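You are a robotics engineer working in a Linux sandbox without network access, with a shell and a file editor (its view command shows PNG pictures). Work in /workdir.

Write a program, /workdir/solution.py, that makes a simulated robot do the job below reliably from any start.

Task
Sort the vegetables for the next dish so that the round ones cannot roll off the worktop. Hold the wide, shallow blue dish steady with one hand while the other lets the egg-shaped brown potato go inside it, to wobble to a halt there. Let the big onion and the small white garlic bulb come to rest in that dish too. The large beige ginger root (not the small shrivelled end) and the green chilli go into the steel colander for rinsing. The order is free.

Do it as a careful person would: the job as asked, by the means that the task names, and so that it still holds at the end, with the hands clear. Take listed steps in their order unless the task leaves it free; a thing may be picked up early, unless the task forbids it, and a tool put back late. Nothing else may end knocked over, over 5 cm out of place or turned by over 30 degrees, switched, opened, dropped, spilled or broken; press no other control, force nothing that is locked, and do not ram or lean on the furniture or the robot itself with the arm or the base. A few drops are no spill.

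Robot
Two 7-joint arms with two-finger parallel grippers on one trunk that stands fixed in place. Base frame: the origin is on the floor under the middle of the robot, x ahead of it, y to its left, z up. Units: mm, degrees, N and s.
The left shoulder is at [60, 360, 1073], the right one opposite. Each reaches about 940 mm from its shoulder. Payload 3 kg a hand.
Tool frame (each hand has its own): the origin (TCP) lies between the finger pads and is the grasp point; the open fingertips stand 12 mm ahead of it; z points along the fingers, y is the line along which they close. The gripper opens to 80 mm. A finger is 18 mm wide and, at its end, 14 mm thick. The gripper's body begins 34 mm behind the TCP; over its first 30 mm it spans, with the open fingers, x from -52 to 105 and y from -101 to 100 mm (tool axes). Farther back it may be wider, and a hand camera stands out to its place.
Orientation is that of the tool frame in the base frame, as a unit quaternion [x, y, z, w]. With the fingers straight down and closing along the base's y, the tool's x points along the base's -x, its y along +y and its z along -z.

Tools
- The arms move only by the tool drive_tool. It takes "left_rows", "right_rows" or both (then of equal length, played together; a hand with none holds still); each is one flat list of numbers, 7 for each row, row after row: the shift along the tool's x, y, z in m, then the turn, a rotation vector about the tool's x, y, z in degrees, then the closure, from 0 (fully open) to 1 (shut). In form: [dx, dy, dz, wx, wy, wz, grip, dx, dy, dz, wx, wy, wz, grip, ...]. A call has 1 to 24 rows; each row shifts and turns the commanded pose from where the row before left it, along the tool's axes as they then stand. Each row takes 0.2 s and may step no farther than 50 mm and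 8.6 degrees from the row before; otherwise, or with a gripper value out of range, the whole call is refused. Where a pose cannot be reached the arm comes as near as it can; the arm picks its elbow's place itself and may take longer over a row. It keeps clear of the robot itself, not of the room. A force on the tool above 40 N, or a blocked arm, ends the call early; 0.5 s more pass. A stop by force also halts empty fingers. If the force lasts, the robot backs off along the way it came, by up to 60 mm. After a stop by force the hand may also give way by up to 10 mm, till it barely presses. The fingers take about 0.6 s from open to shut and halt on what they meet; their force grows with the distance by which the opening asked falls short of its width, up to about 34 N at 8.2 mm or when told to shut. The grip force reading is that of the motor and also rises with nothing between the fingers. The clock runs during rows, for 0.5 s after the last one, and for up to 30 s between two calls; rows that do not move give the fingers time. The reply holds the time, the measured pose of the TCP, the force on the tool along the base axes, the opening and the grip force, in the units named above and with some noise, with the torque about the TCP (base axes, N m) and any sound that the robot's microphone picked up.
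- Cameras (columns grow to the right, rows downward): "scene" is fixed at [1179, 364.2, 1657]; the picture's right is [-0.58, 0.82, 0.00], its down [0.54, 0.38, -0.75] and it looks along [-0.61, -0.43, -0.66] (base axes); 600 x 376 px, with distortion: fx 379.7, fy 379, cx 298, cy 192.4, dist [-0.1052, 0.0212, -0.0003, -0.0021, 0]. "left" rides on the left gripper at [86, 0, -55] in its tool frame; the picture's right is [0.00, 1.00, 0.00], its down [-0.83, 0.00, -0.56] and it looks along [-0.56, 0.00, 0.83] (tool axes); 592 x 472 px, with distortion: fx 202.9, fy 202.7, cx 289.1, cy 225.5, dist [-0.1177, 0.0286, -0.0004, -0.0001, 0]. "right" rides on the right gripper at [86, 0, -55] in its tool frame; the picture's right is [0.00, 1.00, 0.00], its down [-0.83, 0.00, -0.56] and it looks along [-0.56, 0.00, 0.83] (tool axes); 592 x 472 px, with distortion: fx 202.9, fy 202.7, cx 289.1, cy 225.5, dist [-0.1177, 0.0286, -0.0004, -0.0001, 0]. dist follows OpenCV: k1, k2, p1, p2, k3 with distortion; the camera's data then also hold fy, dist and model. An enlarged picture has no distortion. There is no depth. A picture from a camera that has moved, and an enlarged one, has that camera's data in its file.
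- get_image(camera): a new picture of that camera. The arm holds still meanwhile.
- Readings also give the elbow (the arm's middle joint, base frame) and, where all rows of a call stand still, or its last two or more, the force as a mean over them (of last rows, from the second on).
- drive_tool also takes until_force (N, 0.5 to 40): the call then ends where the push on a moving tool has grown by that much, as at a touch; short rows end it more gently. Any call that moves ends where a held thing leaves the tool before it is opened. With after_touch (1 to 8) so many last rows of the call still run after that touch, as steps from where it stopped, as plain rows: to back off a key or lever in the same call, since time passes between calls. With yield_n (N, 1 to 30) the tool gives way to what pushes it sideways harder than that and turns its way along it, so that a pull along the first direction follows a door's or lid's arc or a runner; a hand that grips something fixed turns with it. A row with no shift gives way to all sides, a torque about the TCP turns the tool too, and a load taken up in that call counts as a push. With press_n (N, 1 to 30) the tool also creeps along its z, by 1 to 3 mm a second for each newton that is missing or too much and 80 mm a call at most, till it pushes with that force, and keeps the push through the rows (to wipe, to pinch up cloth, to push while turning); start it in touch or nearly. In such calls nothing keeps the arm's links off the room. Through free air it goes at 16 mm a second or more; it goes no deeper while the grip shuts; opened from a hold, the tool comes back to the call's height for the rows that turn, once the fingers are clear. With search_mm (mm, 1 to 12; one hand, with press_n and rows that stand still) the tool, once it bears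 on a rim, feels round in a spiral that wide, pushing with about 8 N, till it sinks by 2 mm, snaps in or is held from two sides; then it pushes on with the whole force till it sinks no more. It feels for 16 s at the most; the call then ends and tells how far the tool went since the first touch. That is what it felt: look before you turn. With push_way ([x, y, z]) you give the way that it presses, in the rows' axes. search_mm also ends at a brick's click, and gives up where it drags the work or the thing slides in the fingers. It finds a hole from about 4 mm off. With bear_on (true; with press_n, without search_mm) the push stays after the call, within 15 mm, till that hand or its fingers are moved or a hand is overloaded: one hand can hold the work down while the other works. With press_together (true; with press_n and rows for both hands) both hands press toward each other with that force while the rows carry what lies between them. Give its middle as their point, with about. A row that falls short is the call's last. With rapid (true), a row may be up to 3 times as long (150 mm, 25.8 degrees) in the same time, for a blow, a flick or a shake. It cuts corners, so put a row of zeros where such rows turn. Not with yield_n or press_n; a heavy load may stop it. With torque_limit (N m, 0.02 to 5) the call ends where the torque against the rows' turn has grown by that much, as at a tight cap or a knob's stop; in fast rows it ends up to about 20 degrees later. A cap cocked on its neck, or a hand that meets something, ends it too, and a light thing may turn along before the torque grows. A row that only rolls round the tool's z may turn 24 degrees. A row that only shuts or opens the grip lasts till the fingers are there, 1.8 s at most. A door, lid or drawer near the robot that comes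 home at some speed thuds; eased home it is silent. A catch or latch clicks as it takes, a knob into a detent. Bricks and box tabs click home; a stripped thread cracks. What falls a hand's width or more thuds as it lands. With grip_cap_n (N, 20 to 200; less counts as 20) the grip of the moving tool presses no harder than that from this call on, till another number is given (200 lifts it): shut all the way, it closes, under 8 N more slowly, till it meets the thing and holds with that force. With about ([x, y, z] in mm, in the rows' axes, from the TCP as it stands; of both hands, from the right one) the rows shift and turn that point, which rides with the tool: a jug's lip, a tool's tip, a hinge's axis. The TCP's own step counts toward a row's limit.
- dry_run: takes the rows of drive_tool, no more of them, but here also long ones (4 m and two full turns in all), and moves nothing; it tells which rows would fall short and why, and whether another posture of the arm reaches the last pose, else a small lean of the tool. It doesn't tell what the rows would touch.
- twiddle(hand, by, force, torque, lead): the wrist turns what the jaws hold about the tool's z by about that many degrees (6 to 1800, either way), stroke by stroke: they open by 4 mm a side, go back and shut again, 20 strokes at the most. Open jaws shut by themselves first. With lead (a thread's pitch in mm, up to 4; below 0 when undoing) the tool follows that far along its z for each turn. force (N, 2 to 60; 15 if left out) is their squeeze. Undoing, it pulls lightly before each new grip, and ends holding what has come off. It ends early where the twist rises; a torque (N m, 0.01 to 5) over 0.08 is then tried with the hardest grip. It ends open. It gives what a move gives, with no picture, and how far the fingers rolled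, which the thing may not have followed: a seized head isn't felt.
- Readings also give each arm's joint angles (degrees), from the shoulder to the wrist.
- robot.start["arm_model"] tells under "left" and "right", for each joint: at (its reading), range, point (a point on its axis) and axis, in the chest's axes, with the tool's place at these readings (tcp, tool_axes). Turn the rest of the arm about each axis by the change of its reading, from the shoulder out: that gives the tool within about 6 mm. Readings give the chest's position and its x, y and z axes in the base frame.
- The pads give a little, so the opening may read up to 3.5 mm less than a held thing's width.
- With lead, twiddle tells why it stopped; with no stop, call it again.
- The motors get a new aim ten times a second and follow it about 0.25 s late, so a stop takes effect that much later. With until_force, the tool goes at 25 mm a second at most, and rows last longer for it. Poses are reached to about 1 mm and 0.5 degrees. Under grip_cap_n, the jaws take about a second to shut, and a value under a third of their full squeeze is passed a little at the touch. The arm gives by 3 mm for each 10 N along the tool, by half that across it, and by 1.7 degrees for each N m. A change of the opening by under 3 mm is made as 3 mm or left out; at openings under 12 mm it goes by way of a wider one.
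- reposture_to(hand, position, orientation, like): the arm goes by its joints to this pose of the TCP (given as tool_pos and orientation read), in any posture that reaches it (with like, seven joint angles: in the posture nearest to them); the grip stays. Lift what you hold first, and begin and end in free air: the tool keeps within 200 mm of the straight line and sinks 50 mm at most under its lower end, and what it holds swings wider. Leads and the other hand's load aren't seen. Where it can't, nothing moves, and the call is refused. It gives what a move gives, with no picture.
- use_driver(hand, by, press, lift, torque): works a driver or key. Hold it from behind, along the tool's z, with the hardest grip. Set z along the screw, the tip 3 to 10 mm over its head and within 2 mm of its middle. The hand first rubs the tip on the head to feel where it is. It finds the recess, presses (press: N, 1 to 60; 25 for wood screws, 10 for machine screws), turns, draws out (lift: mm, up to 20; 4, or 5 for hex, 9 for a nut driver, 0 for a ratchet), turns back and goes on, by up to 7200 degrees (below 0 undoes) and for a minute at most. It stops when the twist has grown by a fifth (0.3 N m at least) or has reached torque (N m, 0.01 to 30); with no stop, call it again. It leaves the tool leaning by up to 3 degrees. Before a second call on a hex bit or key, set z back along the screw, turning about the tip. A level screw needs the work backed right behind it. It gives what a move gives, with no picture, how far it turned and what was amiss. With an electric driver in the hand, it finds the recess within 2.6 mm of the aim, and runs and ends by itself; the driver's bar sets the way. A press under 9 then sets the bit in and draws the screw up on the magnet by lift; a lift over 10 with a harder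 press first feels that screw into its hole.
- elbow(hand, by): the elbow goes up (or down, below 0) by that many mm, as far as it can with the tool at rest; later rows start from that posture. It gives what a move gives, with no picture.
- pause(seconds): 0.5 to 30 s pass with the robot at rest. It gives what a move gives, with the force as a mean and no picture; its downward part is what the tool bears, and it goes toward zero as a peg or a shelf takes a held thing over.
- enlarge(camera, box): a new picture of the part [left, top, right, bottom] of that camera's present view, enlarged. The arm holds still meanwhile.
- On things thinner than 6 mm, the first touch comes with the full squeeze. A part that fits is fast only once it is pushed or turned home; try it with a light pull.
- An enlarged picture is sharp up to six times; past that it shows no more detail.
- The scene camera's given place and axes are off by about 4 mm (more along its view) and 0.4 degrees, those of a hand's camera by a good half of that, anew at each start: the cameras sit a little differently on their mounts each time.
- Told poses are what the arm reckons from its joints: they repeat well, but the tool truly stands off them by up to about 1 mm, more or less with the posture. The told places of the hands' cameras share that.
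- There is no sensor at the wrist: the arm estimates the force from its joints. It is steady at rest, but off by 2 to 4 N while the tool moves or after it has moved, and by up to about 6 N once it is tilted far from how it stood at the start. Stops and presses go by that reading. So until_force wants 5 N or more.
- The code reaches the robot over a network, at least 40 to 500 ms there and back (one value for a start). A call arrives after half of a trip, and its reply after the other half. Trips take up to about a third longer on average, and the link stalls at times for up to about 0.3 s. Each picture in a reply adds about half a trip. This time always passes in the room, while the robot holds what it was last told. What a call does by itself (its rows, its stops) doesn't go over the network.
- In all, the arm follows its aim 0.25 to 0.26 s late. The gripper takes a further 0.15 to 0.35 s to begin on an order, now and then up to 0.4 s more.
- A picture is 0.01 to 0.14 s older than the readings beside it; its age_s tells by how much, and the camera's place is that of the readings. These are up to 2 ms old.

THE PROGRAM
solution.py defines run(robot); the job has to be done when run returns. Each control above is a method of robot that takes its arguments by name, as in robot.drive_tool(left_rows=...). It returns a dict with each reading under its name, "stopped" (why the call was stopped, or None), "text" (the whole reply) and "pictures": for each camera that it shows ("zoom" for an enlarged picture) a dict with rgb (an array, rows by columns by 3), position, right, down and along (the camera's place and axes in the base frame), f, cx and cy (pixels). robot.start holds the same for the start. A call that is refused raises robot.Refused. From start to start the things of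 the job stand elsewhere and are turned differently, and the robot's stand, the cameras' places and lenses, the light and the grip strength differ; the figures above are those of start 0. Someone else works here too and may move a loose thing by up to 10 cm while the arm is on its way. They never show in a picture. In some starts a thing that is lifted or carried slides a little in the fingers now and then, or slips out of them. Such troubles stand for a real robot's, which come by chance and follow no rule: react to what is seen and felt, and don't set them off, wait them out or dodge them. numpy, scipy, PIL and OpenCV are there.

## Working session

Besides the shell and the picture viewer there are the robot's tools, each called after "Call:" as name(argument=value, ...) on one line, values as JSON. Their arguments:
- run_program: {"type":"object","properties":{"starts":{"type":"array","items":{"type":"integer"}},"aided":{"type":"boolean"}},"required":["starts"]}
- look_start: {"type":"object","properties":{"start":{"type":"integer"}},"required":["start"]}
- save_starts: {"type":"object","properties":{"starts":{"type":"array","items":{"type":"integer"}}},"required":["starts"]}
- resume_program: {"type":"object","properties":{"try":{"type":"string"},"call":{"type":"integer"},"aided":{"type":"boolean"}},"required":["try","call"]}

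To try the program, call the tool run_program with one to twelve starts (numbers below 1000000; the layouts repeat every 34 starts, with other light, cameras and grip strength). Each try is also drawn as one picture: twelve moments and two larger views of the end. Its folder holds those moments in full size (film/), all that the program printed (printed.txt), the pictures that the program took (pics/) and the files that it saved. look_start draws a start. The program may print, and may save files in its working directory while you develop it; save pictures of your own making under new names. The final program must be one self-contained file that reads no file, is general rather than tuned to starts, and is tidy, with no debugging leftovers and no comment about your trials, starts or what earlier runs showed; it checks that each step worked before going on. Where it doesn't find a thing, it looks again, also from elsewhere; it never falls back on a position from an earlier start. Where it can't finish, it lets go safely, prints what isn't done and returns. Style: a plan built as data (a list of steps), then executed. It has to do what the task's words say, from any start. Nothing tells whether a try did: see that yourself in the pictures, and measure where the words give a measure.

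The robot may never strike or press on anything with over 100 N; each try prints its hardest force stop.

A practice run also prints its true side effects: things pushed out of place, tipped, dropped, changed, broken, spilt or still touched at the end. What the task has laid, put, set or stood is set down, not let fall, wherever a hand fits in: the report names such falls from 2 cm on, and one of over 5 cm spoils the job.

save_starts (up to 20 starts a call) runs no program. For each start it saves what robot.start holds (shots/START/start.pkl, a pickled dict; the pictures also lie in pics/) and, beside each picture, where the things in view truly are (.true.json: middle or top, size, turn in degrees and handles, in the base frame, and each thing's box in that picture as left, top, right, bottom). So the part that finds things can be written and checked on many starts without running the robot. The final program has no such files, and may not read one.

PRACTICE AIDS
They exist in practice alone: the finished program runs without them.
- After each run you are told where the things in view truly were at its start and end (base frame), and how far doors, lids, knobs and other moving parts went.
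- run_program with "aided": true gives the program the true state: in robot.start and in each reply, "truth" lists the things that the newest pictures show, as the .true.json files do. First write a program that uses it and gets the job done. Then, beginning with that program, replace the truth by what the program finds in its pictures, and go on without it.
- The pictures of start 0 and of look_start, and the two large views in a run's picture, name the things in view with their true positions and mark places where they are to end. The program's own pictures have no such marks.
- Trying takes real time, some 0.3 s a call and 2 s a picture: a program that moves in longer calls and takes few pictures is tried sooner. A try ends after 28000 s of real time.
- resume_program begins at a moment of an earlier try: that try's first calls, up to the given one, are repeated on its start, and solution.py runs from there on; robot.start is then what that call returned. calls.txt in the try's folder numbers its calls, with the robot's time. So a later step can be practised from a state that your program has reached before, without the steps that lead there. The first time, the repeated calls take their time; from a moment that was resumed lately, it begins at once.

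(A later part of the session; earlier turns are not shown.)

```bash
cd /workdir; cat dev/p2_vision.py
```

```text
# ------------------------------------------------------------------------------------ seeing

LIGHT, WARM, GREEN = range(3)
CHANNELS = np.array([(1 / 3, 1 / 3, 1 / 3), (1, 0, -1), (-0.5, 1, -0.5)], np.float32)


@dataclass
class Vessel:
    centre: np.ndarray          # the middle of its rim
    handles: float = None       # the direction of its handles, if it has any


@dataclass
class Vegetable:
    centre: np.ndarray          # the middle of its widest section
    spots: np.ndarray           # that section, as (x, y) from the centre
    bulge: np.ndarray           # its thickness at each spot, from 0 at the edge to 1
    vessel: str = None          # the vessel that it lies in

    def surface(self, rise):
        """Its upper face, or its lower one if rise is negative."""
        return self.centre + np.column_stack([self.spots, rise * self.bulge])


def to_pixels(picture, seen):
    """Column and row of points that are given along the camera's own axes."""
    x, y = (seen[..., i] / np.maximum(seen[..., 2], 1.0) for i in (0, 1))
    k1, k2, p1, p2, k3 = picture["dist"]
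    r2 = x * x + y * y
    gain = 1 + r2 * (k1 + r2 * (k2 + r2 * k3))
    column = picture["f"] * (x * gain + 2 * p1 * x * y + p2 * (r2 + 2 * x * x)) + picture["cx"]
    row = picture["fy"] * (y * gain + 2 * p2 * x * y + p1 * (r2 + 2 * y * y)) + picture["cy"]
    return np.clip(np.stack([column, row], -1) - 0.5, -1e4, 1e4)


def read_off(image, pixels):
    """The image's values at these pixels; NaN outside it."""
    places = pixels[..., ::-1].reshape(-1, 2).T
    return ndimage.map_coordinates(image, places, order=1, cval=np.nan).reshape(pixels.shape[:-1])


def climb(score, start, spans):
    """The best point near start, searched in ever finer lattices, and its score."""
    for span in spans:
        points = start + lattice(*[np.linspace(-s, s, 9 if s else 1) for s in span]).reshape(-1, 3)
        scores = score(points)
        start = points[scores.argmax()]
    return start, scores.max()


def mount_error(picture):
    """How far a hand camera sits off its told place, from where it sees the open pads."""
    shade = np.sqrt(cv2.GaussianBlur(picture["rgb"].mean(-1), (0, 0), 0.8))
    sides = np.diff(PAD_OUTLINE, axis=0)
    edge = PAD_OUTLINE[:-1] + np.linspace(0.2, 0.8, 8)[:, None, None] * sides
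    outward = 0.7 * unit(np.cross(sides, (0, 0, 1)))
    outside, inside = (np.vstack([p.reshape(-1, 3), p.reshape(-1, 3) * (-1, 1, 1)])
                       for p in (edge + outward, edge - outward))

    def contrast(errors):
        light, dark = (read_off(shade, to_pixels(picture, p - errors[:, None])) for p in (outside, inside))
        return np.tanh((light - dark) / 4).mean(1)

    errors = lattice(np.arange(-6, 6.1, 0.8), np.arange(-6, 6.1, 0.8), np.arange(-9, 9.1, 1.8)).reshape(-1, 3)
    error, match = climb(contrast, errors[contrast(errors).argmax()], [(0.8, 0.8, 1.6)])
    return error if match > 0.35 else np.zeros(3)


class View:
    """A hand camera's picture, from which colours are read at points of the room."""

    def __init__(self, picture, error, hand_parts):
        self.picture = picture
        self.axes = np.array([picture["right"], picture["down"], picture["along"]])
        self.origin = picture["position"] + error @ self.axes
        rgb = cv2.GaussianBlur(picture["rgb"].astype(np.float32), (0, 0), 1.0)
        colours = np.log(rgb + 8) @ CHANNELS.T
        hidden = np.zeros(rgb.shape[:2], np.uint8)
        for part in hand_parts:
            ahead = part[(part - self.origin) @ self.axes[2] > 20]
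            if len(ahead):
                cv2.fillConvexPoly(hidden, cv2.convexHull(self.pixels(ahead).round().astype(np.int32)), 1)
        colours[cv2.dilate(hidden, np.ones((7, 7), np.uint8)) > 0] = np.nan
        self.colours = colours - self.worktop_colour(colours, rgb.max(-1))

    def worktop_colour(self, colours, brightest):
        pixels = self.pixels(self.plane(WORKTOP, 6.0, front=WORK_DEPTH[0] + 100))
        found = np.stack([read_off(colours[..., c], pixels) for c in range(3)], -1)
        plain = (abs(found[..., WARM]) < 0.3) & (abs(found[..., GREEN]) < 0.08)
        unclipped = plain & (read_off(brightest, pixels) < 250)
        found = found[unclipped if unclipped.sum() > 50 else plain]
        if len(found) == 0:
            return np.array([5.3, 0.07, 0.01], np.float32)
        return np.median(found[found[:, LIGHT] >= np.percentile(found[:, LIGHT], 40)], 0)

    def pixels(self, points):
        return to_pixels(self.picture, (points - self.origin) @ self.axes.T)

    def colour(self, points, channel):
        return read_off(self.colours[..., channel], self.pixels(points))

    def plane(self, height, spacing, front=WORK_DEPTH[0]):
        """A level lattice over the part of the worktop that lies under the camera."""
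        reach = max(2.2 * (self.origin[2] - height) - 100, 250)
        ends = np.clip(self.origin[1] + np.array([-reach, reach]), *WORK_WIDTH).round()
        return lattice(np.arange(front, WORK_DEPTH[1], spacing), np.arange(*ends, spacing), [height])[:, :, 0]

    def slid_to(self, points, height):
        """The points moved along their lines of sight to another height."""
        rays = points - self.origin
        return self.origin + rays * ((height - self.origin[2]) / rays[..., 2:])

    def slant(self, points):
        return level_gap(points, self.origin) / (self.origin[2] - points[..., 2])

    def ring_steps(self, centres, spokes, radius, gap, channel):
        """By how much a colour rises outward across rings, at each spoke."""
        inner, outer = (self.colour(centres[:, None] + spokes * r, channel) for r in (radius - gap, radius + gap))
        return outer - inner


def ring_mean(values, least):
    """The mean round each ring, lowered where less than the share least of it is in view."""
    seen = np.isfinite(values).sum(-1)
    return np.nansum(values, -1) / np.maximum(seen, least * values.shape[-1])


def find_dish(view):
    spokes = heading(np.arange(0, 360, 5))

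    def rim(centres, gap=1.5, every=1):
        return ring_mean(np.tanh(view.ring_steps(centres, spokes[::every], 114.0, gap, WARM)), 0.5)

    centres = view.plane(944.0, 8.0).reshape(-1, 3)
    centre, _ = climb(lambda c: rim(c, 4), centres[rim(centres, 8, 3).argmax()], [(10, 10, 0)])
    centre, _ = climb(rim, centre, [(4, 4, 0), (1, 1, 0)])
    return Vessel(centre) if rim(centre[None], 4)[0] > 0.45 else None


def find_colander(view):
    """Steel mirrors what is near it, so the colander is found by the edges that run round its rim."""
    points = view.plane(1022.0, 2.0)
    ahead, aside = np.gradient(view.colour(points, LIGHT))
    edges = np.nan_to_num(ahead + 1j * aside) ** 2
    edges *= coloured(view, points, (-0.15, 0.3), (-0.1, 0.1)) / (abs(edges) + 0.02 ** 2)
    offsets = lattice(*[np.arange(-122, 123, 2)] * 2) @ (1, 1j)
    ring = (abs(abs(offsets) - 115) <= 6) * np.exp(-2j * np.angle(offsets))
    in_view = np.maximum(fftconvolve(np.isfinite(ahead + aside), abs(ring), "same"), 0.55 * abs(ring).sum())
    matches = fftconvolve(edges, ring, "same").real / in_view
    spokes = heading(np.arange(0, 360, 3))

    def rim(centres):
        inner = np.tanh(view.ring_steps(centres, spokes, 112.0, 1.5, LIGHT) / 0.2)
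        outer = np.tanh(view.ring_steps(centres, spokes, 119.5, 1.0, LIGHT) / 0.2)
        return ring_mean(inner + abs(outer), 0.45)

    centre, sharpness = climb(rim, points.reshape(-1, 3)[matches.argmax()], [(5, 5, 0), (1, 1, 0)])
    if matches.max() < 0.5 or sharpness < 0.45:
        return None
    return Vessel(centre, find_handles(view, centre))


def find_handles(view, centre):
    """The direction in which thin wires stand out from the rim; None if there are none in view."""
    ways = np.arange(0, 360, 2.0)
    out, aside = heading(ways)[:, None], heading(ways + 90)[:, None]
    along = np.linspace(0, 1, 8)[:, None]
    wires = [(146 * out + (40 * along - 20) * aside, out)]
    wires += [((122 + 16 * along) * out + side * (32 - 2 * along) * aside, aside) for side in (-1, 1)]
    ridges = []
    for wire, across in wires:
        cuts = np.stack([view.colour(centre + wire + shift * across, LIGHT) for shift in (-5, -2, 0, 2, 5)])
        ridges.append(np.tanh((np.minimum(cuts[0], cuts[-1]) - cuts[1:-1].min(0)) / 0.1))
    both = np.hstack(ridges).reshape(2, len(ways) // 2, -1)
    scores = ring_mean(np.hstack(both), 0.5)
    return ways[scores.argmax()] if scores.max() > 0.3 else None


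def find_vessel(view, name):
    """The vessel, if it is seen steeply enough for its place to be trusted; else None."""
    vessel = find_dish(view) if name == "dish" else find_colander(view)
    return vessel if vessel and view.slant(vessel.centre) < 1.5 else None


def coloured(view, points, warm, green):
    warmth, greenness = view.colour(points, WARM), view.colour(points, GREEN)
    return (warm[0] < warmth) & (warmth < warm[1]) & (green[0] < greenness) & (greenness < green[1])


def depth_in(mask):
    return cv2.distanceTransform(mask.astype(np.uint8), cv2.DIST_L2, cv2.DIST_MASK_PRECISE)


def patches(mask, neck):
    """The parts of a mask that hang together by more than a neck of that radius."""
    cores, _ = ndimage.label(depth_in(mask) > neck)
    pad = int(2 * neck) + 4
    for label, box in enumerate(ndimage.find_objects(cores), 1):
        window = tuple(slice(max(s.start - pad, 0), s.stop + pad) for s in box)
        yield window, mask[window] & (depth_in(cores[window] != label) <= 1.4 * neck + 2)


def section_of(view, kind, points, mask):
    """The widest section of a vegetable, whose flanks widen its outline in a slanted view."""
    slant = np.arccos(-unit(points - view.origin)[..., 2:])
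    flank = np.tan(slant / 2) * (0, 0, kind.waist)
    section = mask.copy()
    for shifted in (points + flank, points - flank):
        cells = view.slid_to(shifted, points[0, 0, 2]) - points[0, 0]
        section &= read_off(mask.astype(float), cells[..., 1::-1]) > 0.5
    return section


def vegetable_with(points, section):
    centre = points[section].mean(0)
    depth = depth_in(np.pad(section, 1))[1:-1, 1:-1][section]
    return Vegetable(centre, (points[section] - centre)[:, :2], np.sqrt(1 - (1 - depth / depth.max()) ** 2))


def vegetable_at(centre, surface, vessel_name):
    """The vegetable that has these points on its surface."""
    points = centre + lattice(*[np.arange(-80, 81)] * 2, [0])[:, :, 0]
    section = np.zeros(points.shape[:2], np.uint8)
    cv2.fillConvexPoly(section, cv2.convexHull((surface - points[0, 0])[:, 1::-1].round().astype(np.int32)), 1)
    seen = vegetable_with(points, section > 0)
    seen.vessel = vessel_name
    return seen


def find_by_outline(view, kind):
    """All whole patches of this vegetable's colour and shape, the largest first."""
    points = view.plane(WORKTOP + kind.waist, 1.0)
    mask = coloured(view, points, kind.warm, kind.green)
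    if kind.warm[0] > 0.25:
        mask &= ~wooden(view, points)
    mask = ndimage.binary_fill_holes(ndimage.binary_closing(mask, iterations=2))
    in_view = depth_in(np.pad(np.isfinite(view.colour(points, LIGHT)), 1))[1:-1, 1:-1] > 4
    found = []
    for window, patch in patches(mask, 0.55 * kind.core[0]):
        section = section_of(view, kind, points[window], patch)
        core = depth_in(np.pad(section, 1)).max()
        if kind.core[0] <= core <= kind.core[1] and in_view[window][patch].all():
            seen = vegetable_with(points[window], section)
            length = np.ptp(seen.spots @ heading(np.arange(0, 180, 10))[:, :2].T, axis=0).max()
            plump = patch.sum() / cv2.contourArea(cv2.convexHull(np.argwhere(patch)))
            if kind.length[0] <= length <= kind.length[1] and (plump > 0.92 or kind.shape == "flat"):
                found.append(seen)
    return sorted(found, key=lambda seen: -len(seen.spots))


def broad_parts(mask, radius):
    """What is left of a mask without its parts that are thinner than twice the radius."""
    return mask & (depth_in(depth_in(mask) <= radius) <= 1.4 * radius + 2)


def wooden(view, points):
    """Where the picture shows the board, whose wood is redder than potato and ginger."""
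    warmth, greenness = (ndimage.uniform_filter(np.nan_to_num(view.colour(points, c)), 7) for c in (WARM, GREEN))
    spacing = points[1, 0, 0] - points[0, 0, 0]
    return broad_parts((warmth > 0.3) & (greenness < 0.11 * warmth), 11 / spacing)


def find_garlic(view, kind):
    """White on white, the garlic is found as a ball that is a little warmer than its ground."""
    radius, turns = kind.core[0], heading(np.arange(0, 360, 10))

    def spokes(centres):
        sight = unit(centres - view.origin)
        first = unit(np.cross(sight, (1, 0, 0)))
        return turns[:, :1] * first[:, None] + turns[:, 1:2] * np.cross(sight, first)[:, None]

    def outline(centres, gap):
        rays = spokes(centres)
        inside = np.hstack([centres[:, None] + share * radius * rays[:, ::2] for share in (0.3, 0.65)])
        edge = ring_mean(np.tanh(-view.ring_steps(centres, rays, radius, gap, WARM) / 0.06), 1.0)
        return edge * coloured(view, inside, kind.warm, kind.green).mean(1)

    def lone_bulb(centres):
        around = centres[:, None] + 1.6 * radius * spokes(centres)
        return outline(centres, 6) * (1 - coloured(view, around, (0.04, kind.warm[1]), kind.green).mean(1))

    centres = view.plane(WORKTOP + kind.waist, 4.0).reshape(-1, 3)
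    centres = centres[coloured(view, centres, kind.warm, kind.green)]
    if len(centres) == 0:
        return []
    centre, match = climb(lone_bulb, centres[lone_bulb(centres).argmax()], [(4, 4, 0)])
    centre, _ = climb(lambda c: outline(c, 2.5), centre, [(4, 4, 0), (1, 1, 0)])
    points = centre + lattice(*[np.arange(-radius, radius + 1)] * 2, [0])[:, :, 0]
    return [vegetable_with(points, level_gap(points, centre) <= radius)] if match > 0.4 else []


def find_vegetables(view, name, vessels):
    """All that look like this vegetable, at the height at which they rest."""
    kind = KINDS[name]
    found = (find_garlic if name == "garlic" else find_by_outline)(view, kind)
    for seen in found:
        for vessel_name, vessel in vessels.items():
            profile = PROFILES[vessel_name]
            at_rim = view.slid_to(seen.centre, max(profile[-1, 1], seen.centre[2]))
            if level_gap(at_rim, vessel.centre) < profile[-1, 0] - 8:
                seen.vessel = vessel_name
                for _ in range(3):
                    underside = seen.surface(-kind.waist)
                    sunk = np.interp(level_gap(underside, vessel.centre), *profile.T) - underside[:, 2]
                    seen.centre = view.slid_to(seen.centre, seen.centre[2] + 0.7 * sunk.max())
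    return [seen for seen in found if view.slant(seen.centre) < 1.35]


def find_board(view):
    """The x of the board's front edge, behind which the worktop is cluttered; or None."""
    points = view.plane(WORKTOP + 22, 2.0)
    wood = points[wooden(view, points) & wooden(view, points - (0, 0, 22))]
    return np.percentile(wood[:, 0], 1) if len(wood) > 1000 else None


def find_chayotes(view):
    """Points on top of the big green fruit that aren't part of the job."""
    points = view.plane(WORKTOP + 55, 2.0)
    low, high = (coloured(view, points + (0, 0, rise), (0.35, 1.0), (0.22, 1.0)) for rise in (-12, 12))
    return points[broad_parts(low & high, 7) & (view.slant(points) < 1)] + (0, 0, 31)


def find_wall(view):
    """The y of the dark seam along which the worktop meets the side wall, or None."""
    ys = view.origin[1] + np.arange(120, 480, 2.0)
    light = view.colour(lattice(np.arange(620, 800, 6.0), ys, [WORKTOP])[:, :, 0], LIGHT)
    seam = np.nan_to_num(np.minimum(light[:, :-16], light[:, 16:]) - light[:, 8:-8])
    depth = np.percentile(seam, 30, axis=0)
    return ys[8 + depth.argmax()] if depth.max() > 0.02 else None
```

```bash
cd /workdir; cat dev/p3_plan.py
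```

```text
# ---------------------------------------------------------------------------- choosing poses

@dataclass
class Scene:
    """What has been seen so far."""
    vessels: dict = field(default_factory=dict)
    vegetables: dict = field(default_factory=dict)
    chayotes: list = field(default_factory=list)
    board: float = None
    wall: float = None

    def thing(self, name):
        return self.vessels.get(name) or self.vegetables.get(name)

    def set_vessel(self, name, vessel):
        """Takes in a new sighting of a vessel; what lies in it has moved along."""
        known = self.vessels.get(name, vessel)
        if vessel.handles is None:
            vessel.handles = known.handles
        for seen in self.vegetables.values():
            if seen.vessel == name:
                seen.centre = seen.centre + vessel.centre - known.centre
        self.vessels[name] = vessel


@dataclass
class Choice:
    pose: np.ndarray
    opening: float
    cost: float = 0.0
    width: float = None         # of what the fingers are to close on


def disc(radius):
    return cv2.getStructuringElement(cv2.MORPH_ELLIPSE, (2 * radius + 1,) * 2)


def vessel_surface(name, vessel):
    """Points on a vessel's inner face and on its handles, all round if these weren't seen."""
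    points = lattice(*[np.arange(-HANDLE_REACH, HANDLE_REACH + 1)] * 2, [0]).reshape(-1, 3)
    radii = np.linalg.norm(points, axis=1)
    solid = radii <= PROFILES[name][-1, 0]
    if name == "colander":
        aside = 0 if vessel.handles is None else abs(points @ heading(vessel.handles + 90))
        solid |= (radii <= HANDLE_REACH) & (aside <= HANDLE_HALF_WIDTH)
    return np.column_stack([points[:, :2] + vessel.centre[:2].round(), np.interp(radii, *PROFILES[name].T)])[solid]


class Relief:
    """A height map of what stands on the worktop, also grown by a range of safety margins."""
    CORNER, SIZE = np.array([300, -950]), (850, 1750)
    MARGINS = (0, 2, 4, 7, 11, 16)

    def __init__(self, scene, other_hand=None, without=None):
        heights = np.zeros(self.SIZE, np.float32)
        for name, vessel in scene.vessels.items():
            if name != without:
                self.draw(heights, vessel_surface(name, vessel), 0)
        for name, seen in scene.vegetables.items():
            if name != without:
                self.draw(heights, seen.surface(KINDS[name].top - KINDS[name].waist), 1)
        if scene.chayotes:
            self.draw(heights, np.vstack(scene.chayotes), 2)
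        if other_hand is not None:
            self.draw(heights, other_hand, 6)
        if scene.board is not None:
            back = heights[int(scene.board) - self.CORNER[0]:]
            np.maximum(back, LOW_CLUTTER, out=back)
        if scene.wall is not None:
            heights[:, int(scene.wall) - self.CORNER[1] - 10:] = 1500
        self.grown = {0: heights}
        for last, margin in zip(self.MARGINS, self.MARGINS[1:]):
            self.grown[margin] = cv2.dilate(self.grown[last], disc(margin - last)) + (margin - last) / 2

    def cells(self, points):
        cells = np.clip(np.rint(points[..., :2] - self.CORNER).astype(int), 0, np.subtract(self.SIZE, 1))
        return cells[..., 0], cells[..., 1]

    def draw(self, heights, points, growth):
        layer = np.zeros_like(heights)
        np.maximum.at(layer, self.cells(points), points[:, 2])
        np.maximum(heights, cv2.dilate(layer, disc(growth)), out=heights)

    def overlap(self, points, margin):
        """How far a set of points has to rise to keep this margin; negative if it may sink."""
        return (self.grown[margin][self.cells(points)] - points[..., 2]).max(-1)

    def crowding(self, points):
        """A cost that grows as the points come closer to things."""
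        cells = self.cells(points)
        depths = np.array([(self.grown[margin][cells] - points[:, 2]).max() for margin in self.MARGINS])
        return np.clip(depths / 3, 0, 1) @ (40, 20, 10, 6, 4, 2)


def strain(side, poses):
    """A cost that grows toward the limits of the arm's reach and of its wrist, infinite past them."""
    along = rotation(poses[:, 3:])[..., 2]
    flange = poses[:, :3] - HAND_LENGTH * along - SHOULDER * (1, SIDES[side], 1)
    outward = unit(flange * (1, 1, 0))
    lean = (along * outward).sum(1)
    wrist = flange - WRIST_OFFSET * unit(outward - lean[:, None] * along)
    span = np.linalg.norm(wrist, axis=1)
    fold = np.arccos(np.clip((span ** 2 + FOREARM ** 2 - UPPER_ARM ** 2) / (2 * span * FOREARM), -1, 1))
    bend = 78 + np.degrees(np.arcsin(wrist[:, 2] / span) - fold - np.arcsin(lean))
    twist = SIDES[side] * (poses[:, 3] - np.degrees(np.arctan2(outward[:, 1], outward[:, 0])))
    excess = np.stack([(span - 665) / 40, (390 - span) / 50, (30 - bend) / 20, (abs(twist + 45) - 115) / 35])
    return np.where((excess < 1).all(0), 12 * (np.maximum(excess, 0) ** 2).sum(0), np.inf)


def effort(hand, poses):
    """What it costs a hand to turn to these poses and to come down on them."""
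    worst = np.maximum(strain(hand.side, poses), strain(hand.side, at_height(poses, LOOK_HEIGHT)))
    return worst + 0.02 * abs(poses[:, 3:] - hand.pose[3:]).sum(1)


def stances(hand, pitches, rolls):
    """The (yaw, pitch, roll) that a hand can choose from."""
    return lattice(SIDES[hand.side] * np.arange(-165, 91, 15), pitches, rolls).reshape(-1, 3)


def cheapest(costs, surcharge):
    """The index and sum where cost plus surcharge, which is slow to work out, is least."""
    best, least = None, np.inf
    for index in np.argsort(costs):
        if costs[index] >= least:
            break
        total = costs[index] + surcharge(index)
        if total < least:
            best, least = index, total
    if best is None:
        raise Setback("no pose is free and within reach")
    return best, least


def pinches(seen, kind, yaw):
    """Ways to close across a vegetable at this yaw: (middle, width, opening, cost)."""
    if kind.shape == "ball":
        width = 2 * np.sqrt(len(seen.spots) / np.pi) + 2
        yield seen.centre, width, min(width + 22, FULL_OPENING), 0.0
        return
    forward, sideways = heading(yaw), heading(yaw + 90)
    along, across = seen.spots @ forward[:2], seen.spots @ sideways[:2]
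    for shift in range(-12, 13, 4):
        slices = [across[abs(along - shift - part) <= 3] for part in (-6, 0, 6)]
        if min(map(len, slices)) == 0:
            continue
        lows, highs = np.array([(cut.min(), cut.max()) for cut in slices]).T
        middle, width = (highs.max() + lows.min()) / 2, highs.max() - lows.min() + 1
        room = 2 * abs(across[abs(along - shift) <= 14] - middle).max()
        low_slope, high_slope = (lows[2] - lows[0]) / 12, (highs[2] - highs[0]) / 12
        cost = 10 * abs(high_slope - low_slope) + 12 * abs(high_slope + low_slope)
        cost += 0.4 * np.hypot(shift, middle) + 0.1 * width + max(room - 68, 0)
        if room < FULL_OPENING - 3:
            yield seen.centre + shift * forward + middle * sideways, width, min(room + 20, FULL_OPENING), cost


def choose_grasp(scene, relief, hand, name):
    kind, seen = KINDS[name], scene.vegetables[name]
    tilts = lattice(np.arange(-30, 31, 10), (-12, 0, 12)).reshape(-1, 2)
    options = np.array([(*middle, yaw, *tilt, width, opening, cost)
                        for yaw in SIDES[hand.side] * np.arange(-170.0, 101.0, 5.0)
                        for middle, width, opening, cost in pinches(seen, kind, yaw)
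                        for tilt in tilts]).reshape(-1, 9)
    if len(options) == 0:
        raise Setback(f"the {name} doesn't fit between the fingers")
    poses, (widths, openings, costs) = options[:, :6], options[:, 6:].T
    axes = rotation(poses[:, 3:])
    # The palm must stay over the vegetable's top, and the fingertips over what it lies on.
    back = np.maximum(kind.grip - kind.waist, (kind.top - kind.waist) * -axes[:, 2, 2] - 32)
    poses[:, :3] -= back[:, None] * axes[..., 2]
    tips = 9 * abs(axes[:, 2, 0]) + (openings / 2 + 14) * abs(axes[:, 2, 1]) - 12 * axes[:, 2, 2]
    raised = np.maximum(WORKTOP + 4 + tips - poses[:, 2], 0)
    poses[:, 2] += raised
    pitch, roll = poses[:, 4], poses[:, 5]
    costs += effort(hand, poses) + 1.5 * (back + raised) + 0.4 * abs(roll)
    costs += 0.08 * abs(pitch - 10) if kind.shape == "ball" else 0.25 * abs(pitch)

    def surcharge(index):
        points = to_base(poses[index], hand_points(openings[index]))
        if relief.overlap(points, 0) > 4 or points[-len(BODY):, 2].min() < LOW_CLUTTER:
            return np.inf
        return relief.crowding(points)

    best, cost = cheapest(costs, surcharge)
    return Choice(poses[best], openings[best], cost, widths[best])


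def choose_release(scene, relief, hand, step):
    """The pose in a vessel from which the vegetable in the hand settles low, with little way to go."""
    spread, load = SPREAD[step.vessel], hand.load
    spots = lattice(*[np.arange(-spread, spread + 1, 6)] * 2, [0]).reshape(-1, 3)
    spots = spots[np.linalg.norm(spots, axis=1) <= spread]
    astray = 2 * level_gap(spots, np.array(step.seat)) if step.seat else 0
    spots += scene.vessels[step.vessel].centre * (1, 1, 0)
    poses, costs = [], []
    for angles in stances(hand, np.arange(-30, 31, 10), (-12, 0, 12)):
        carried = load.points @ rotation(angles).T
        middle = carried.mean(0)
        places = spots - middle * (1, 1, 0)
        rests = relief.overlap(places[:, None] + carried[carried[:, 2] <= middle[2]], 0) + 2
        poses.append(np.column_stack([places[:, :2], rests, np.tile(angles, (len(spots), 1))]))
        tilt = 0.05 * abs(angles[1] - load.taken_at[4]) + 0.15 * abs(angles[2])
        costs.append(rests + middle[2] + astray + tilt)
    poses = np.vstack(poses)
    opening = min(hand.width + RELEASE_GAP, FULL_OPENING)
    points = hand_points(opening)

    def surcharge(index):
        placed = to_base(poses[index], points)
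        rise = max(relief.overlap(placed, 2), 0)
        return 1.5 * rise + 0.25 * relief.crowding(placed + (0, 0, rise))

    best, _ = cheapest(np.hstack(costs) + effort(hand, poses), surcharge)
    pose = poses[best]
    pose[2] += max(relief.overlap(to_base(pose, points), 2), 0)
    return Choice(pose, opening)


def choose_viewpoint(scene, relief, hand, name):
    """A free pose from which the hand's camera looks steeply into a vessel."""
    angles = stances(hand, np.arange(-10, 31, 10), (-12, 0, 12))
    poses = np.hstack([scene.vessels[name].centre - SIGHT * rotation(angles)[..., 2], angles])
    costs = effort(hand, poses) + 0.15 * abs(angles[:, 1] - 20) + 0.15 * abs(angles[:, 2])
    points = hand.points()
    best, _ = cheapest(costs, lambda index: np.inf if relief.overlap(to_base(poses[index], points), 11) > 0 else 0)
    return poses[best]


def choose_rim_hold(scene, relief, hand):
    """Where to pinch the dish: on the hand's own side, as near as may be straight across."""
    side, swings = SIDES[hand.side], np.arange(-25.0, 81.0, 5.0)
    places = scene.vessels["dish"].centre + RIM_RADIUS * heading(side * (90 + swings))
    poses = np.array([(x, y, RIM_HEIGHT, side * swing, 0, side * RIM_LEAN) for (x, y, _), swing in zip(places, swings)])
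    points = hand_points(RIM_OPENING)

    def surcharge(index):
        placed = to_base(poses[index], points)
        return np.inf if relief.overlap(placed, 2) > 0 else relief.crowding(placed)

    best, _ = cheapest(effort(hand, poses) + 0.08 * abs(swings - 10), surcharge)
    return Choice(poses[best], RIM_OPENING)


def route(relief, hand, goal):
    """Poses from over the hand's place to over the goal, as low as what stands between allows."""
    change = goal - hand.pose
    length = max(np.linalg.norm(change[:2]), 2 * abs(change[3:]).max())
    poses = np.linspace(hand.pose, goal, int(length / 8) + 2)
    # The hand's lean changes evenly in the room, however far the hand turns about the upright.
    turns = np.exp(1j * np.radians(poses[:, 3]))
    leans = np.linspace(*((poses[:, 4] + 1j * poses[:, 5]) * turns)[[0, -1]], len(poses)) / turns
    poses[:, 4], poses[:, 5] = leans.real, leans.imag
    if length > 6:
        points = hand.points()
        margin = next((m for m in (16, 11, 7, 4) if relief.overlap(to_base(goal, points), m) + 8 < 0), 16)
        needed = np.array([pose[2] + relief.overlap(to_base(pose, points), margin) + 8 for pose in poses])
        along = np.linspace(0, length, len(poses))
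        poses[:, 2] = np.maximum(poses[:, 2], (needed - abs(along - along[:, None])).max(1))
    return poses
```

```bash
cd /workdir; cat dev/p4_job.py; cat dev/hooks.py
```

```text
# ------------------------------------------------------------------------------------ moving

TOUCH = 7.0                     # the force that ends a move toward something


@dataclass
class Load:
    """A vegetable in a hand."""
    name: str
    points: np.ndarray          # its surface, in the tool frame
    taken_at: np.ndarray
    width: float


class Hand:
    def __init__(self, robot, side, readings):
        self.robot, self.side, self.readings = robot, side, readings
        self.opening = FULL_OPENING     # as asked for
        self.yaw = 0.0                  # as asked for: it tells which way round the wrist is turned
        self.load = None
        self.holds_dish = False
        self.camera_error = mount_error(robot.start["pictures"][side])

    @property
    def pose(self):
        axes = Rotation.from_quat(self.readings[f"{self.side}_orientation"]).as_matrix() * (-1, 1, -1)
        yaw, pitch, roll = Rotation.from_matrix(axes).as_euler("ZYX", degrees=True)
        return np.array([*self.readings[f"{self.side}_tool_pos"], self.yaw + wrapped(yaw - self.yaw), pitch, -roll])

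    @property
    def width(self):
        return self.readings[f"{self.side}_width"]

    def points(self):
        """The hand and what it carries, in the tool frame."""
        return np.vstack([hand_points(self.width), *([self.load.points] if self.load else [])])

    def parts(self):
        """The same as convex pieces in the base frame, which hide what lies behind them."""
        parts = fingers(self.width) + BODY_PARTS
        if self.load:
            parts.append(self.load.points + 5 * unit(self.load.points - self.load.points.mean(0)))
        return [to_base(self.pose, part) for part in parts]

    def is_at(self, pose, distance, angle):
        gap = abs(pose - self.pose)
        return np.linalg.norm(gap[:3]) < distance and gap[3:].max() < angle

    def drive(self, steps, **options):
        """Plays rows of shift and turn at the present opening; tells why it stopped early, if it did."""
        rows = [[*map(float, step), float(1 - self.opening / FULL_OPENING)] for step in steps]
        reply = self.robot.drive_tool(**{f"{self.side}_rows": sum(rows, [])}, **options)
        self.readings.update(reply)
        return reply["stopped"]

    def set_jaws(self, opening, **options):
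        self.opening = opening
        self.drive(np.zeros((1, 6)), **options)

    def shut(self, force):
        self.set_jaws(0.0, grip_cap_n=force)
        self.drive(np.zeros((3, 6)))

    def follow(self, poses, stride, **options):
        """Goes through the poses, easing in and out, by at most stride mm a row."""
        poses = np.vstack([self.pose, poses])
        changes = np.diff(poses, axis=0)
        lengths = np.maximum(np.linalg.norm(changes[:, :3], axis=1) / stride,
                             abs(changes[:, 3:]).sum(1) / min(stride / 4, 8))
        marks = np.append(0, np.cumsum(lengths + 1e-6))
        count = int(marks[-1]) + 3
        speeds = np.minimum(np.minimum(np.arange(count), np.arange(count)[::-1]) + 1, 3)
        stops = np.append(0, np.cumsum(speeds)) / speeds.sum() * marks[-1]
        poses = np.column_stack([np.interp(stops, marks, column) for column in poses.T])
        axes = Rotation.from_matrix(rotation(poses[:, 3:]))
        steps = np.hstack([axes[:-1].inv().apply(np.diff(poses[:, :3], axis=0)) / 1000,
                           (axes[:-1].inv() * axes[1:]).as_rotvec(degrees=True)])
        for first in range(0, count, 24):
            stopped = self.drive(steps[first:first + 24], **options)
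            self.yaw = poses[min(first + 12, count), 3]
            self.check_load()
            if stopped:
                return stopped
        return None

    def move(self, poses, stride):
        """A move through free air, which has to arrive."""
        stopped = self.follow(poses, stride)
        if stopped or not self.is_at(np.atleast_2d(poses)[-1], 6, 4):
            raise Setback(f"the {self.side} hand fell short: {stopped}")

    def rise_to(self, height):
        if height > self.pose[2] + 1:
            self.move(at_height(self.pose, height), 12 if self.load else 25)

    def feel_down_to(self, pose):
        """Goes to the pose, or till it touches something; tells by how much it stays over it."""
        self.follow(pose, 12, until_force=TOUCH)
        return self.pose[2] - pose[2]

    def check_load(self):
        if self.load and self.width < 0.5 * self.load.width:
            name, self.load = self.load.name, None
            raise Setback(f"the {name} slipped out of the {self.side} hand")


# ----------------------------------------------------------------------------------- the job

ATTEMPTS = 3


class Job:
    def __init__(self, robot):
        self.robot = robot
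        readings = dict(robot.start)
        self.hands = {side: Hand(robot, side, readings) for side in SIDES}
        self.scene = Scene()
        self.carried_out = set()        # the steps whose vegetable was let go in its vessel

    def other(self, hand):
        return self.hands[OTHER[hand.side]]

    def relief(self, hand, without=None):
        """What this hand has to keep clear of, the other one holding the dish or else waiting."""
        other = self.other(hand)
        pose = other.pose if other.holds_dish else LOOKOUTS[other.side][0]
        return Relief(self.scene, to_base(pose, other.points()), without)

    # Looking

    def view(self, hand):
        picture = self.robot.get_image(camera=hand.side)["pictures"][hand.side]
        return View(picture, hand.camera_error, hand.parts() + self.other(hand).parts())

    def look(self, hand):
        """Brings the scene up to date from a new picture; gives the names of what is accounted for."""
        scene, view = self.scene, self.view(hand)
        shown = {holder.load.name for holder in self.hands.values() if holder.load}
        shown |= {"dish" for holder in self.hands.values() if holder.holds_dish}
        for name in PROFILES:
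            vessel = find_vessel(view, name)
            if vessel:
                shown.add(name)
                scene.set_vessel(name, vessel)
        for name in KINDS:
            seen = None if name in shown else self.recognise(name, find_vegetables(view, name, scene.vessels))
            if seen:
                shown.add(name)
                # In a vessel, things hide each other's outlines unless they are seen from above.
                if seen.vessel is None or view.slant(seen.centre) < 0.7 or name not in scene.vegetables:
                    scene.vegetables[name] = seen
        scene.chayotes.append(find_chayotes(view))
        if scene.board is None:
            scene.board = find_board(view)
        if scene.wall is None and hand.side == "left":
            scene.wall = find_wall(view)
        return shown

    def recognise(self, name, sightings):
        """The first sighting that is near where the vegetable was, and isn't another vegetable."""
        known = self.scene.vegetables.get(name)
        others = [seen for other, seen in self.scene.vegetables.items() if other != name]
        for seen in sightings:
            taken = seen.vessel is None and any(level_gap(seen.centre, other.centre) < 20 for other in others)
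            if not taken and (known is None or level_gap(seen.centre, known.centre) < 140):
                return seen
        return None

    def search(self, name):
        """Looks from one lookout after the other, till one shows the thing."""
        self.scene.vegetables.pop(name, None)
        for lookouts in zip(*LOOKOUTS.values()):
            for hand, lookout in zip(self.hands.values(), lookouts):
                if not hand.holds_dish:
                    self.make_way(hand)
                    self.travel(hand, lookout)
                    if name in self.look(hand):
                        return
        raise Setback(f"the {name} is nowhere to be seen")

    def look_into(self, hand, name):
        """Looks into a vessel from above; gives the names of what is accounted for."""
        for _ in range(2):
            self.make_way(hand)
            self.travel(hand, choose_viewpoint(self.scene, self.relief(hand), hand, name))
            shown = self.look(hand)
            if name in shown:
                return shown
            self.search(name)
        raise Setback(f"the {name} can't be made out from above")

    def has_moved(self, hand, name, if_unseen=False):
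        """Whether a vessel has left its place, by this hand's camera or else by the other's."""
        for viewer in (hand, self.other(hand)):
            vessel = find_vessel(self.view(viewer), name)
            if vessel:
                return level_gap(vessel.centre, self.scene.vessels[name].centre) > 9
        return if_unseen

    # Getting about

    def travel(self, hand, goal):
        """Goes up, across and down to a pose in free air."""
        if hand.is_at(goal, 1.0, 1.0):
            return
        poses = route(self.relief(hand), hand, goal)
        hand.rise_to(poses[0, 2])
        hand.move(poses, 22 if hand.load else 40)
        if poses[-1, 2] > goal[2] + 1 and hand.feel_down_to(goal) > 5:
            raise Setback(f"something is in the way of the {hand.side} hand")

    def park(self, hand):
        if not hand.is_at(LOOKOUTS[hand.side][0], 5, 3):
            self.travel(hand, LOOKOUTS[hand.side][0])

    def make_way(self, hand):
        if not self.other(hand).holds_dish:
            self.park(self.other(hand))

    def home_in(self, hand, name, choose, hover):
        """Comes down over a pose in two stages, each time only once two looks agree on the thing's place."""
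        choice, stage = choose(), 0
        for _ in range(7):
            expected = self.scene.thing(name).centre
            self.travel(hand, at_height(choice.pose, choice.pose[2] + hover if stage else LOOK_HEIGHT))
            found = name in self.look(hand)
            if not found:
                hand.rise_to(hand.pose[2] + 50)
                if name not in self.look(hand):
                    self.search(name)
                    self.make_way(hand)
            choice = choose()
            shift = level_gap(self.scene.thing(name).centre, expected)
            if not found or shift > 25:
                stage = 0
            elif shift < (6 if stage else 12):
                stage += 1
            if stage == 2:
                self.travel(hand, at_height(choice.pose, hand.pose[2]))
                return choice
        raise Setback(f"the {name} doesn't stay where it is")

    # Handling

    def hand_for(self, step):
        """The hand that takes the vegetable best, of those that reach its vessel."""
        costs = {}
        for hand in self.hands.values():
            leaning = lattice([0], (-30, 0, 30), (-25, 0, 25)).reshape(-1, 3)
            over_vessel = np.hstack([np.tile(self.scene.vessels[step.vessel].centre, (len(leaning), 1)), leaning])
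            if np.isfinite(strain(hand.side, over_vessel)).any():
                with suppress(Setback):
                    relief = self.relief(hand, step.vegetable)
                    grasp = choose_grasp(self.scene, relief, hand, step.vegetable)
                    costs[hand] = grasp.cost - 0.1 * SIDES[hand.side] * grasp.pose[1]
        if not costs:
            raise Setback(f"no hand can take the {step.vegetable} to the {step.vessel}")
        return min(costs, key=costs.get)

    def steady_dish(self, hand):
        self.make_way(hand)
        hold = self.home_in(hand, "dish", lambda: choose_rim_hold(self.scene, self.relief(hand, "dish"), hand), 70)
        hand.set_jaws(hold.opening)
        if hand.feel_down_to(hold.pose) > 4:
            raise Setback("the fingers didn't get round the dish's rim")
        if self.has_moved(self.other(hand), "dish"):
            raise Setback("the dish has been moved")
        hand.shut(RIM_SQUEEZE)
        hand.holds_dish = True
        self.check_hold(hand)

    def check_hold(self, hand):
        if not RIM_WIDTHS[0] < hand.width < RIM_WIDTHS[1]:
            raise Setback("the dish isn't held")

    def pick(self, hand, name):
        kind = KINDS[name]
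        grasp = self.home_in(hand, name, lambda: choose_grasp(self.scene, self.relief(hand, name), hand, name), 65)
        if grasp.opening < hand.opening - 3:
            hand.set_jaws(grasp.opening)
        if hand.feel_down_to(grasp.pose) > 5:
            raise Setback(f"the hand met something on its way down to the {name}")
        hand.shut(kind.squeeze)
        if not max(grasp.width - 14, 6) < hand.width < grasp.width + 10:
            raise Setback(f"the fingers didn't close on the {name} as they should")
        seen = self.scene.vegetables.pop(name)
        surface = np.vstack([seen.surface(-kind.waist)[::13], seen.surface(kind.waist)[::13]])
        hand.load = Load(name, to_tool(grasp.pose, surface) + (0, 0, grasp.pose[2] - hand.pose[2]), hand.pose, hand.width)
        hand.rise_to(hand.pose[2] + 20)

    def put(self, hand, step):
        """Lowers the vegetable into its vessel, and lets go if the vessel is still where it was."""
        entry = PROFILES[step.vessel][-1, 1] + 55
        for attempt in range(3):
            release = choose_release(self.scene, self.relief(hand), hand, step)
            self.travel(hand, at_height(release.pose, max(entry, release.pose[2] + 20)))
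            if not self.has_moved(hand, step.vessel, if_unseen=attempt == 0 and not step.steadied):
                if hand.feel_down_to(release.pose) < 18 and not self.has_moved(hand, step.vessel):
                    break
            hand.rise_to(LOOK_HEIGHT)
            self.look_into(hand, step.vessel)
        else:
            raise Setback(f"the way into the {step.vessel} is blocked")
        if step.steadied:
            self.check_hold(self.other(hand))
        self.set_free(hand, step.vessel)
        self.carried_out.add(step)

    def set_free(self, hand, vessel_name=None):
        """Opens the fingers a little round what they carry, and draws them up."""
        load, hand.load = hand.load, None
        points = to_base(hand.pose, load.points)
        self.scene.vegetables[load.name] = vegetable_at(points.mean(0), points, vessel_name)
        hand.set_jaws(min(hand.width + RELEASE_GAP, FULL_OPENING))
        hand.drive(np.zeros((4, 6)))
        hand.move(at_height(hand.pose, hand.pose[2] + 30), 6)
        self.withdraw(hand)

    def withdraw(self, hand):
        hand.rise_to(LOOK_HEIGHT)
        if hand.opening < FULL_OPENING:
            hand.set_jaws(FULL_OPENING)

    def see_at_rest(self, hand, step):
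        """Watches the vegetable till it lies still, and checks that it does so in its vessel."""
        name, last = step.vegetable, None
        shown = self.look_into(hand, step.vessel)
        for _ in range(10):
            if name not in shown:
                self.search(name)
                break
            centre = self.scene.vegetables[name].centre
            if last is not None and level_gap(centre, last) < 1.0:
                break
            last = centre
            self.robot.pause(seconds=1.0)
            shown = self.look(hand)
        if not self.is_done(step):
            self.carried_out.discard(step)
            raise Setback(f"the {name} didn't stay in the {step.vessel}")

    def let_go(self, hand):
        """Leaves the hand empty, open and clear over the worktop."""
        if hand.load:
            place = hand.load.taken_at
            self.travel(hand, at_height(place, place[2] + 30))
            hand.feel_down_to(place)
            self.set_free(hand)
        if hand.holds_dish:
            with suppress(Setback):
                self.park(self.other(hand))
        if hand.opening == 0:
            hand.set_jaws(RIM_OPENING if hand.holds_dish else min(hand.width + RELEASE_GAP, FULL_OPENING))
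        hand.holds_dish = False
        self.withdraw(hand)

    # The plan

    def perform(self, step):
        for name in (step.vessel, step.vegetable):
            if self.scene.thing(name) is None:
                self.search(name)
        if self.is_done(step):
            return
        hand = self.hand_for(step)
        if step.steadied:
            self.steady_dish(self.other(hand))
        self.make_way(hand)
        self.pick(hand, step.vegetable)
        self.put(hand, step)
        self.see_at_rest(hand, step)
        if step.steadied:
            self.let_go(self.other(hand))

    def is_done(self, step):
        seen = self.scene.vegetables.get(step.vegetable)
        if seen is None or seen.vessel != step.vessel or (step.steadied and step not in self.carried_out):
            return False
        return level_gap(seen.centre, self.scene.vessels[step.vessel].centre) < WELL[step.vessel]

    def attempt(self, action, *arguments):
        """Tries an action; after a setback, both hands let go. Tells whether it went through."""
        try:
            action(*arguments)
            return True
        except (Setback, self.robot.Refused) as setback:
            print(f"Setback: {setback}")
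        for hand in sorted(self.hands.values(), key=lambda hand: hand.holds_dish):
            with suppress(Setback, self.robot.Refused):
                self.let_go(hand)
        return False

    def clear_hands(self):
        for hand in self.hands.values():
            self.park(hand)

    def survey(self):
        self.clear_hands()
        for hand in self.hands.values():
            self.look(hand)

    def review(self):
        """Looks into the dish once more, and forgets what should be there but isn't in view."""
        if "dish" in self.scene.vessels:
            shown = self.look_into(self.hands["left" if self.scene.vessels["dish"].centre[1] > 0 else "right"], "dish")
            self.scene.vegetables = {name: seen for name, seen in self.scene.vegetables.items()
                                     if name in shown or seen.vessel != "dish"}

    def execute(self, plan):
        """Works through the plan, and once more through what isn't done; gives what is left then."""
        self.attempt(self.survey)
        for _ in range(2):
            for step in plan:
                for _ in range(ATTEMPTS):
                    if self.attempt(self.perform, step):
                        break
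            self.attempt(self.review)
            undone = [step for step in plan if not self.is_done(step)]
            if not undone:
                break
        self.attempt(self.clear_hands)
        return undone


def run(robot):
    undone = Job(robot).execute(PLAN)
    for step in undone:
        print(f"Not done: the {step.vegetable} isn't in the {step.vessel}.")
    if not undone:
        print("All the vegetables are sorted.")


# ---- development hooks
import pickle as _pk, time as _time
np.set_printoptions(precision=1, suppress=True, linewidth=220)
_TN={'potato':'potato','onion':'onion','garlic':'garlic bulb','ginger':'ginger root','chilli':'chilli','dish':'serving dish','colander':'colander'}
import builtins as _b
def print(*a):
    with open('log.txt','a') as f: _b.print(*a,file=f)
    if str(a[0]).startswith(('Setback','Not done','All the','END')): _b.print(*a)
class _Spy:
    def __init__(s,r): s.r=r; s.start=r.start; s.Refused=r.Refused; s.truth={}; s.foot={}; s.n=0; s.calls=0; s.elbow=-1e9; s.last={n:np.array(t['centre']) for n,m in _TN.items() for t in r.start.get('truth',[]) if t['name']==m}
    def drive_tool(s,**k):
        r=s.r.drive_tool(**k); s.calls+=1; h='left' if 'left_rows' in k else 'right'
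        s.elbow=max(s.elbow,r['left_elbow'][1])
        o={a:b for a,b in k.items() if 'rows' not in a}
        print(f"  #{s.calls} t{r['t']} {h[0]} n{len(k[h+'_rows'])//7} {o or ''} -> {_JOB[0].hands[h].pose_of(r)} w{r[h+'_width']} g{r[h+'_grip_force']} F{r[h+'_ft_force']} j{[round(v) for v in r[h+'_joint angles']]} el{round(r[h+'_elbow'][1])}", ('STOP '+r['stopped'][:150]) if r['stopped'] else '', *[l for l in r['text'].split('\n') if 'sound' in l.lower() or 'heard' in l.lower()])
        return r
    def get_image(s,**k):
        if s.n>95: raise RuntimeError('dev: too many pictures')
        r=s.r.get_image(**k); s.calls+=1; s.truth={t['name']:t for t in r.get('truth',[])}
        for n,m in _TN.items():
            if m in s.truth:
                c=np.array(s.truth[m]['centre'])
                if n in s.last and np.linalg.norm(c-s.last[n])>4: print('   truth moved',n,s.last[n],c,'tilt',s.truth[m]['tilt'])
                s.last[n]=c; s.foot[n]=s.truth[m]['foot_top_z'][0]
        return r
    def __getattr__(s,n):
        def f(**k): s.calls+=1; return getattr(s.r,n)(**k)
        return f
def _pose_of(self,r):
    old=self.readings; self.readings=r; p=self.pose; self.readings=old; return p
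Hand.pose_of=_pose_of
_JOB=[]; _T0=_time.time()
_init=Job.__init__
def _jinit(self,robot): _JOB.append(self); _init(self,robot)
Job.__init__=_jinit
_vinit=View.__init__
def _view(self,picture,error,parts):
    spy=_JOB[0].robot; spy.n+=1
    _pk.dump((picture,error,parts,spy.truth,{k:(v.centre,v.handles) for k,v in _JOB[0].scene.vessels.items()}),open(f'v{spy.n:02d}.pkl','wb')); _vinit(self,picture,error,parts)
View.__init__=_view
_look=Job.look
def _jlook(self,hand):
    shown=_look(self,hand); out=[]
    for n in sorted(shown):
        t=self.scene.vessels.get(n) or self.scene.vegetables.get(n)
        if t is None: continue
        tr=self.robot.truth.get(_TN[n])
        out.append(f"{n}{'@'+t.vessel[:3] if getattr(t,'vessel',None) else ''}"+(f"~{(t.centre-tr['centre'])[:2]}" if tr else f"{t.centre[:2].round()}"))
    print(f'LOOK v{self.robot.n:02d} {hand.side}',*out); return shown
Job.look=_jlook
def _wrap(n):
    f=globals()[n]
    def g(*a):
        t=_time.time(); c=f(*a); print(f'{n} {a[2].side} {[getattr(x,"vegetable",x) for x in a[3:]]} {c.pose} open {c.opening:.0f} cost {c.cost:.1f} w {c.width} ({_time.time()-t:.1f}s)'); return c
    globals()[n]=g
for _n in ('choose_grasp','choose_release','choose_rim_hold'): _wrap(_n)
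_hm=Job.has_moved
def _jhm(self,hand,name,**k):
    n0=self.robot.n; r=_hm(self,hand,name,**k); print('has_moved',name,k,r,'views',n0+1,self.robot.n); return r
Job.has_moved=_jhm
_fv=find_vessel
def find_vessel(v,n):
    r=_fv(v,n); tr=_JOB[0].robot.truth.get(_TN[n])
    if r and tr and level_gap(r.centre,np.array(tr['centre']))>5: print('   OFF',n,_JOB[0].robot.n,(r.centre-tr['centre'])[:2],'slant',round(v.slant(r.centre),2))
    return r
_perform=Job.perform
def _jperform(self,step): print('==',step); _perform(self,step)
Job.perform=_jperform
_run=run
def run(robot):
    spy=_Spy(robot); _run(spy); s=_JOB[0].scene; print('END',*[f"{n} r{level_gap(spy.last[n],spy.last['dish']):.0f} z{spy.last[n][2]:.0f}" for n in ('potato','garlic','onion') if n in spy.last and 'dish' in spy.last]); print('wall',s.wall,'board',s.board,'max elbow',spy.elbow,'calls',spy.calls,'pics',spy.n,'real',round(_time.time()-_T0))
```

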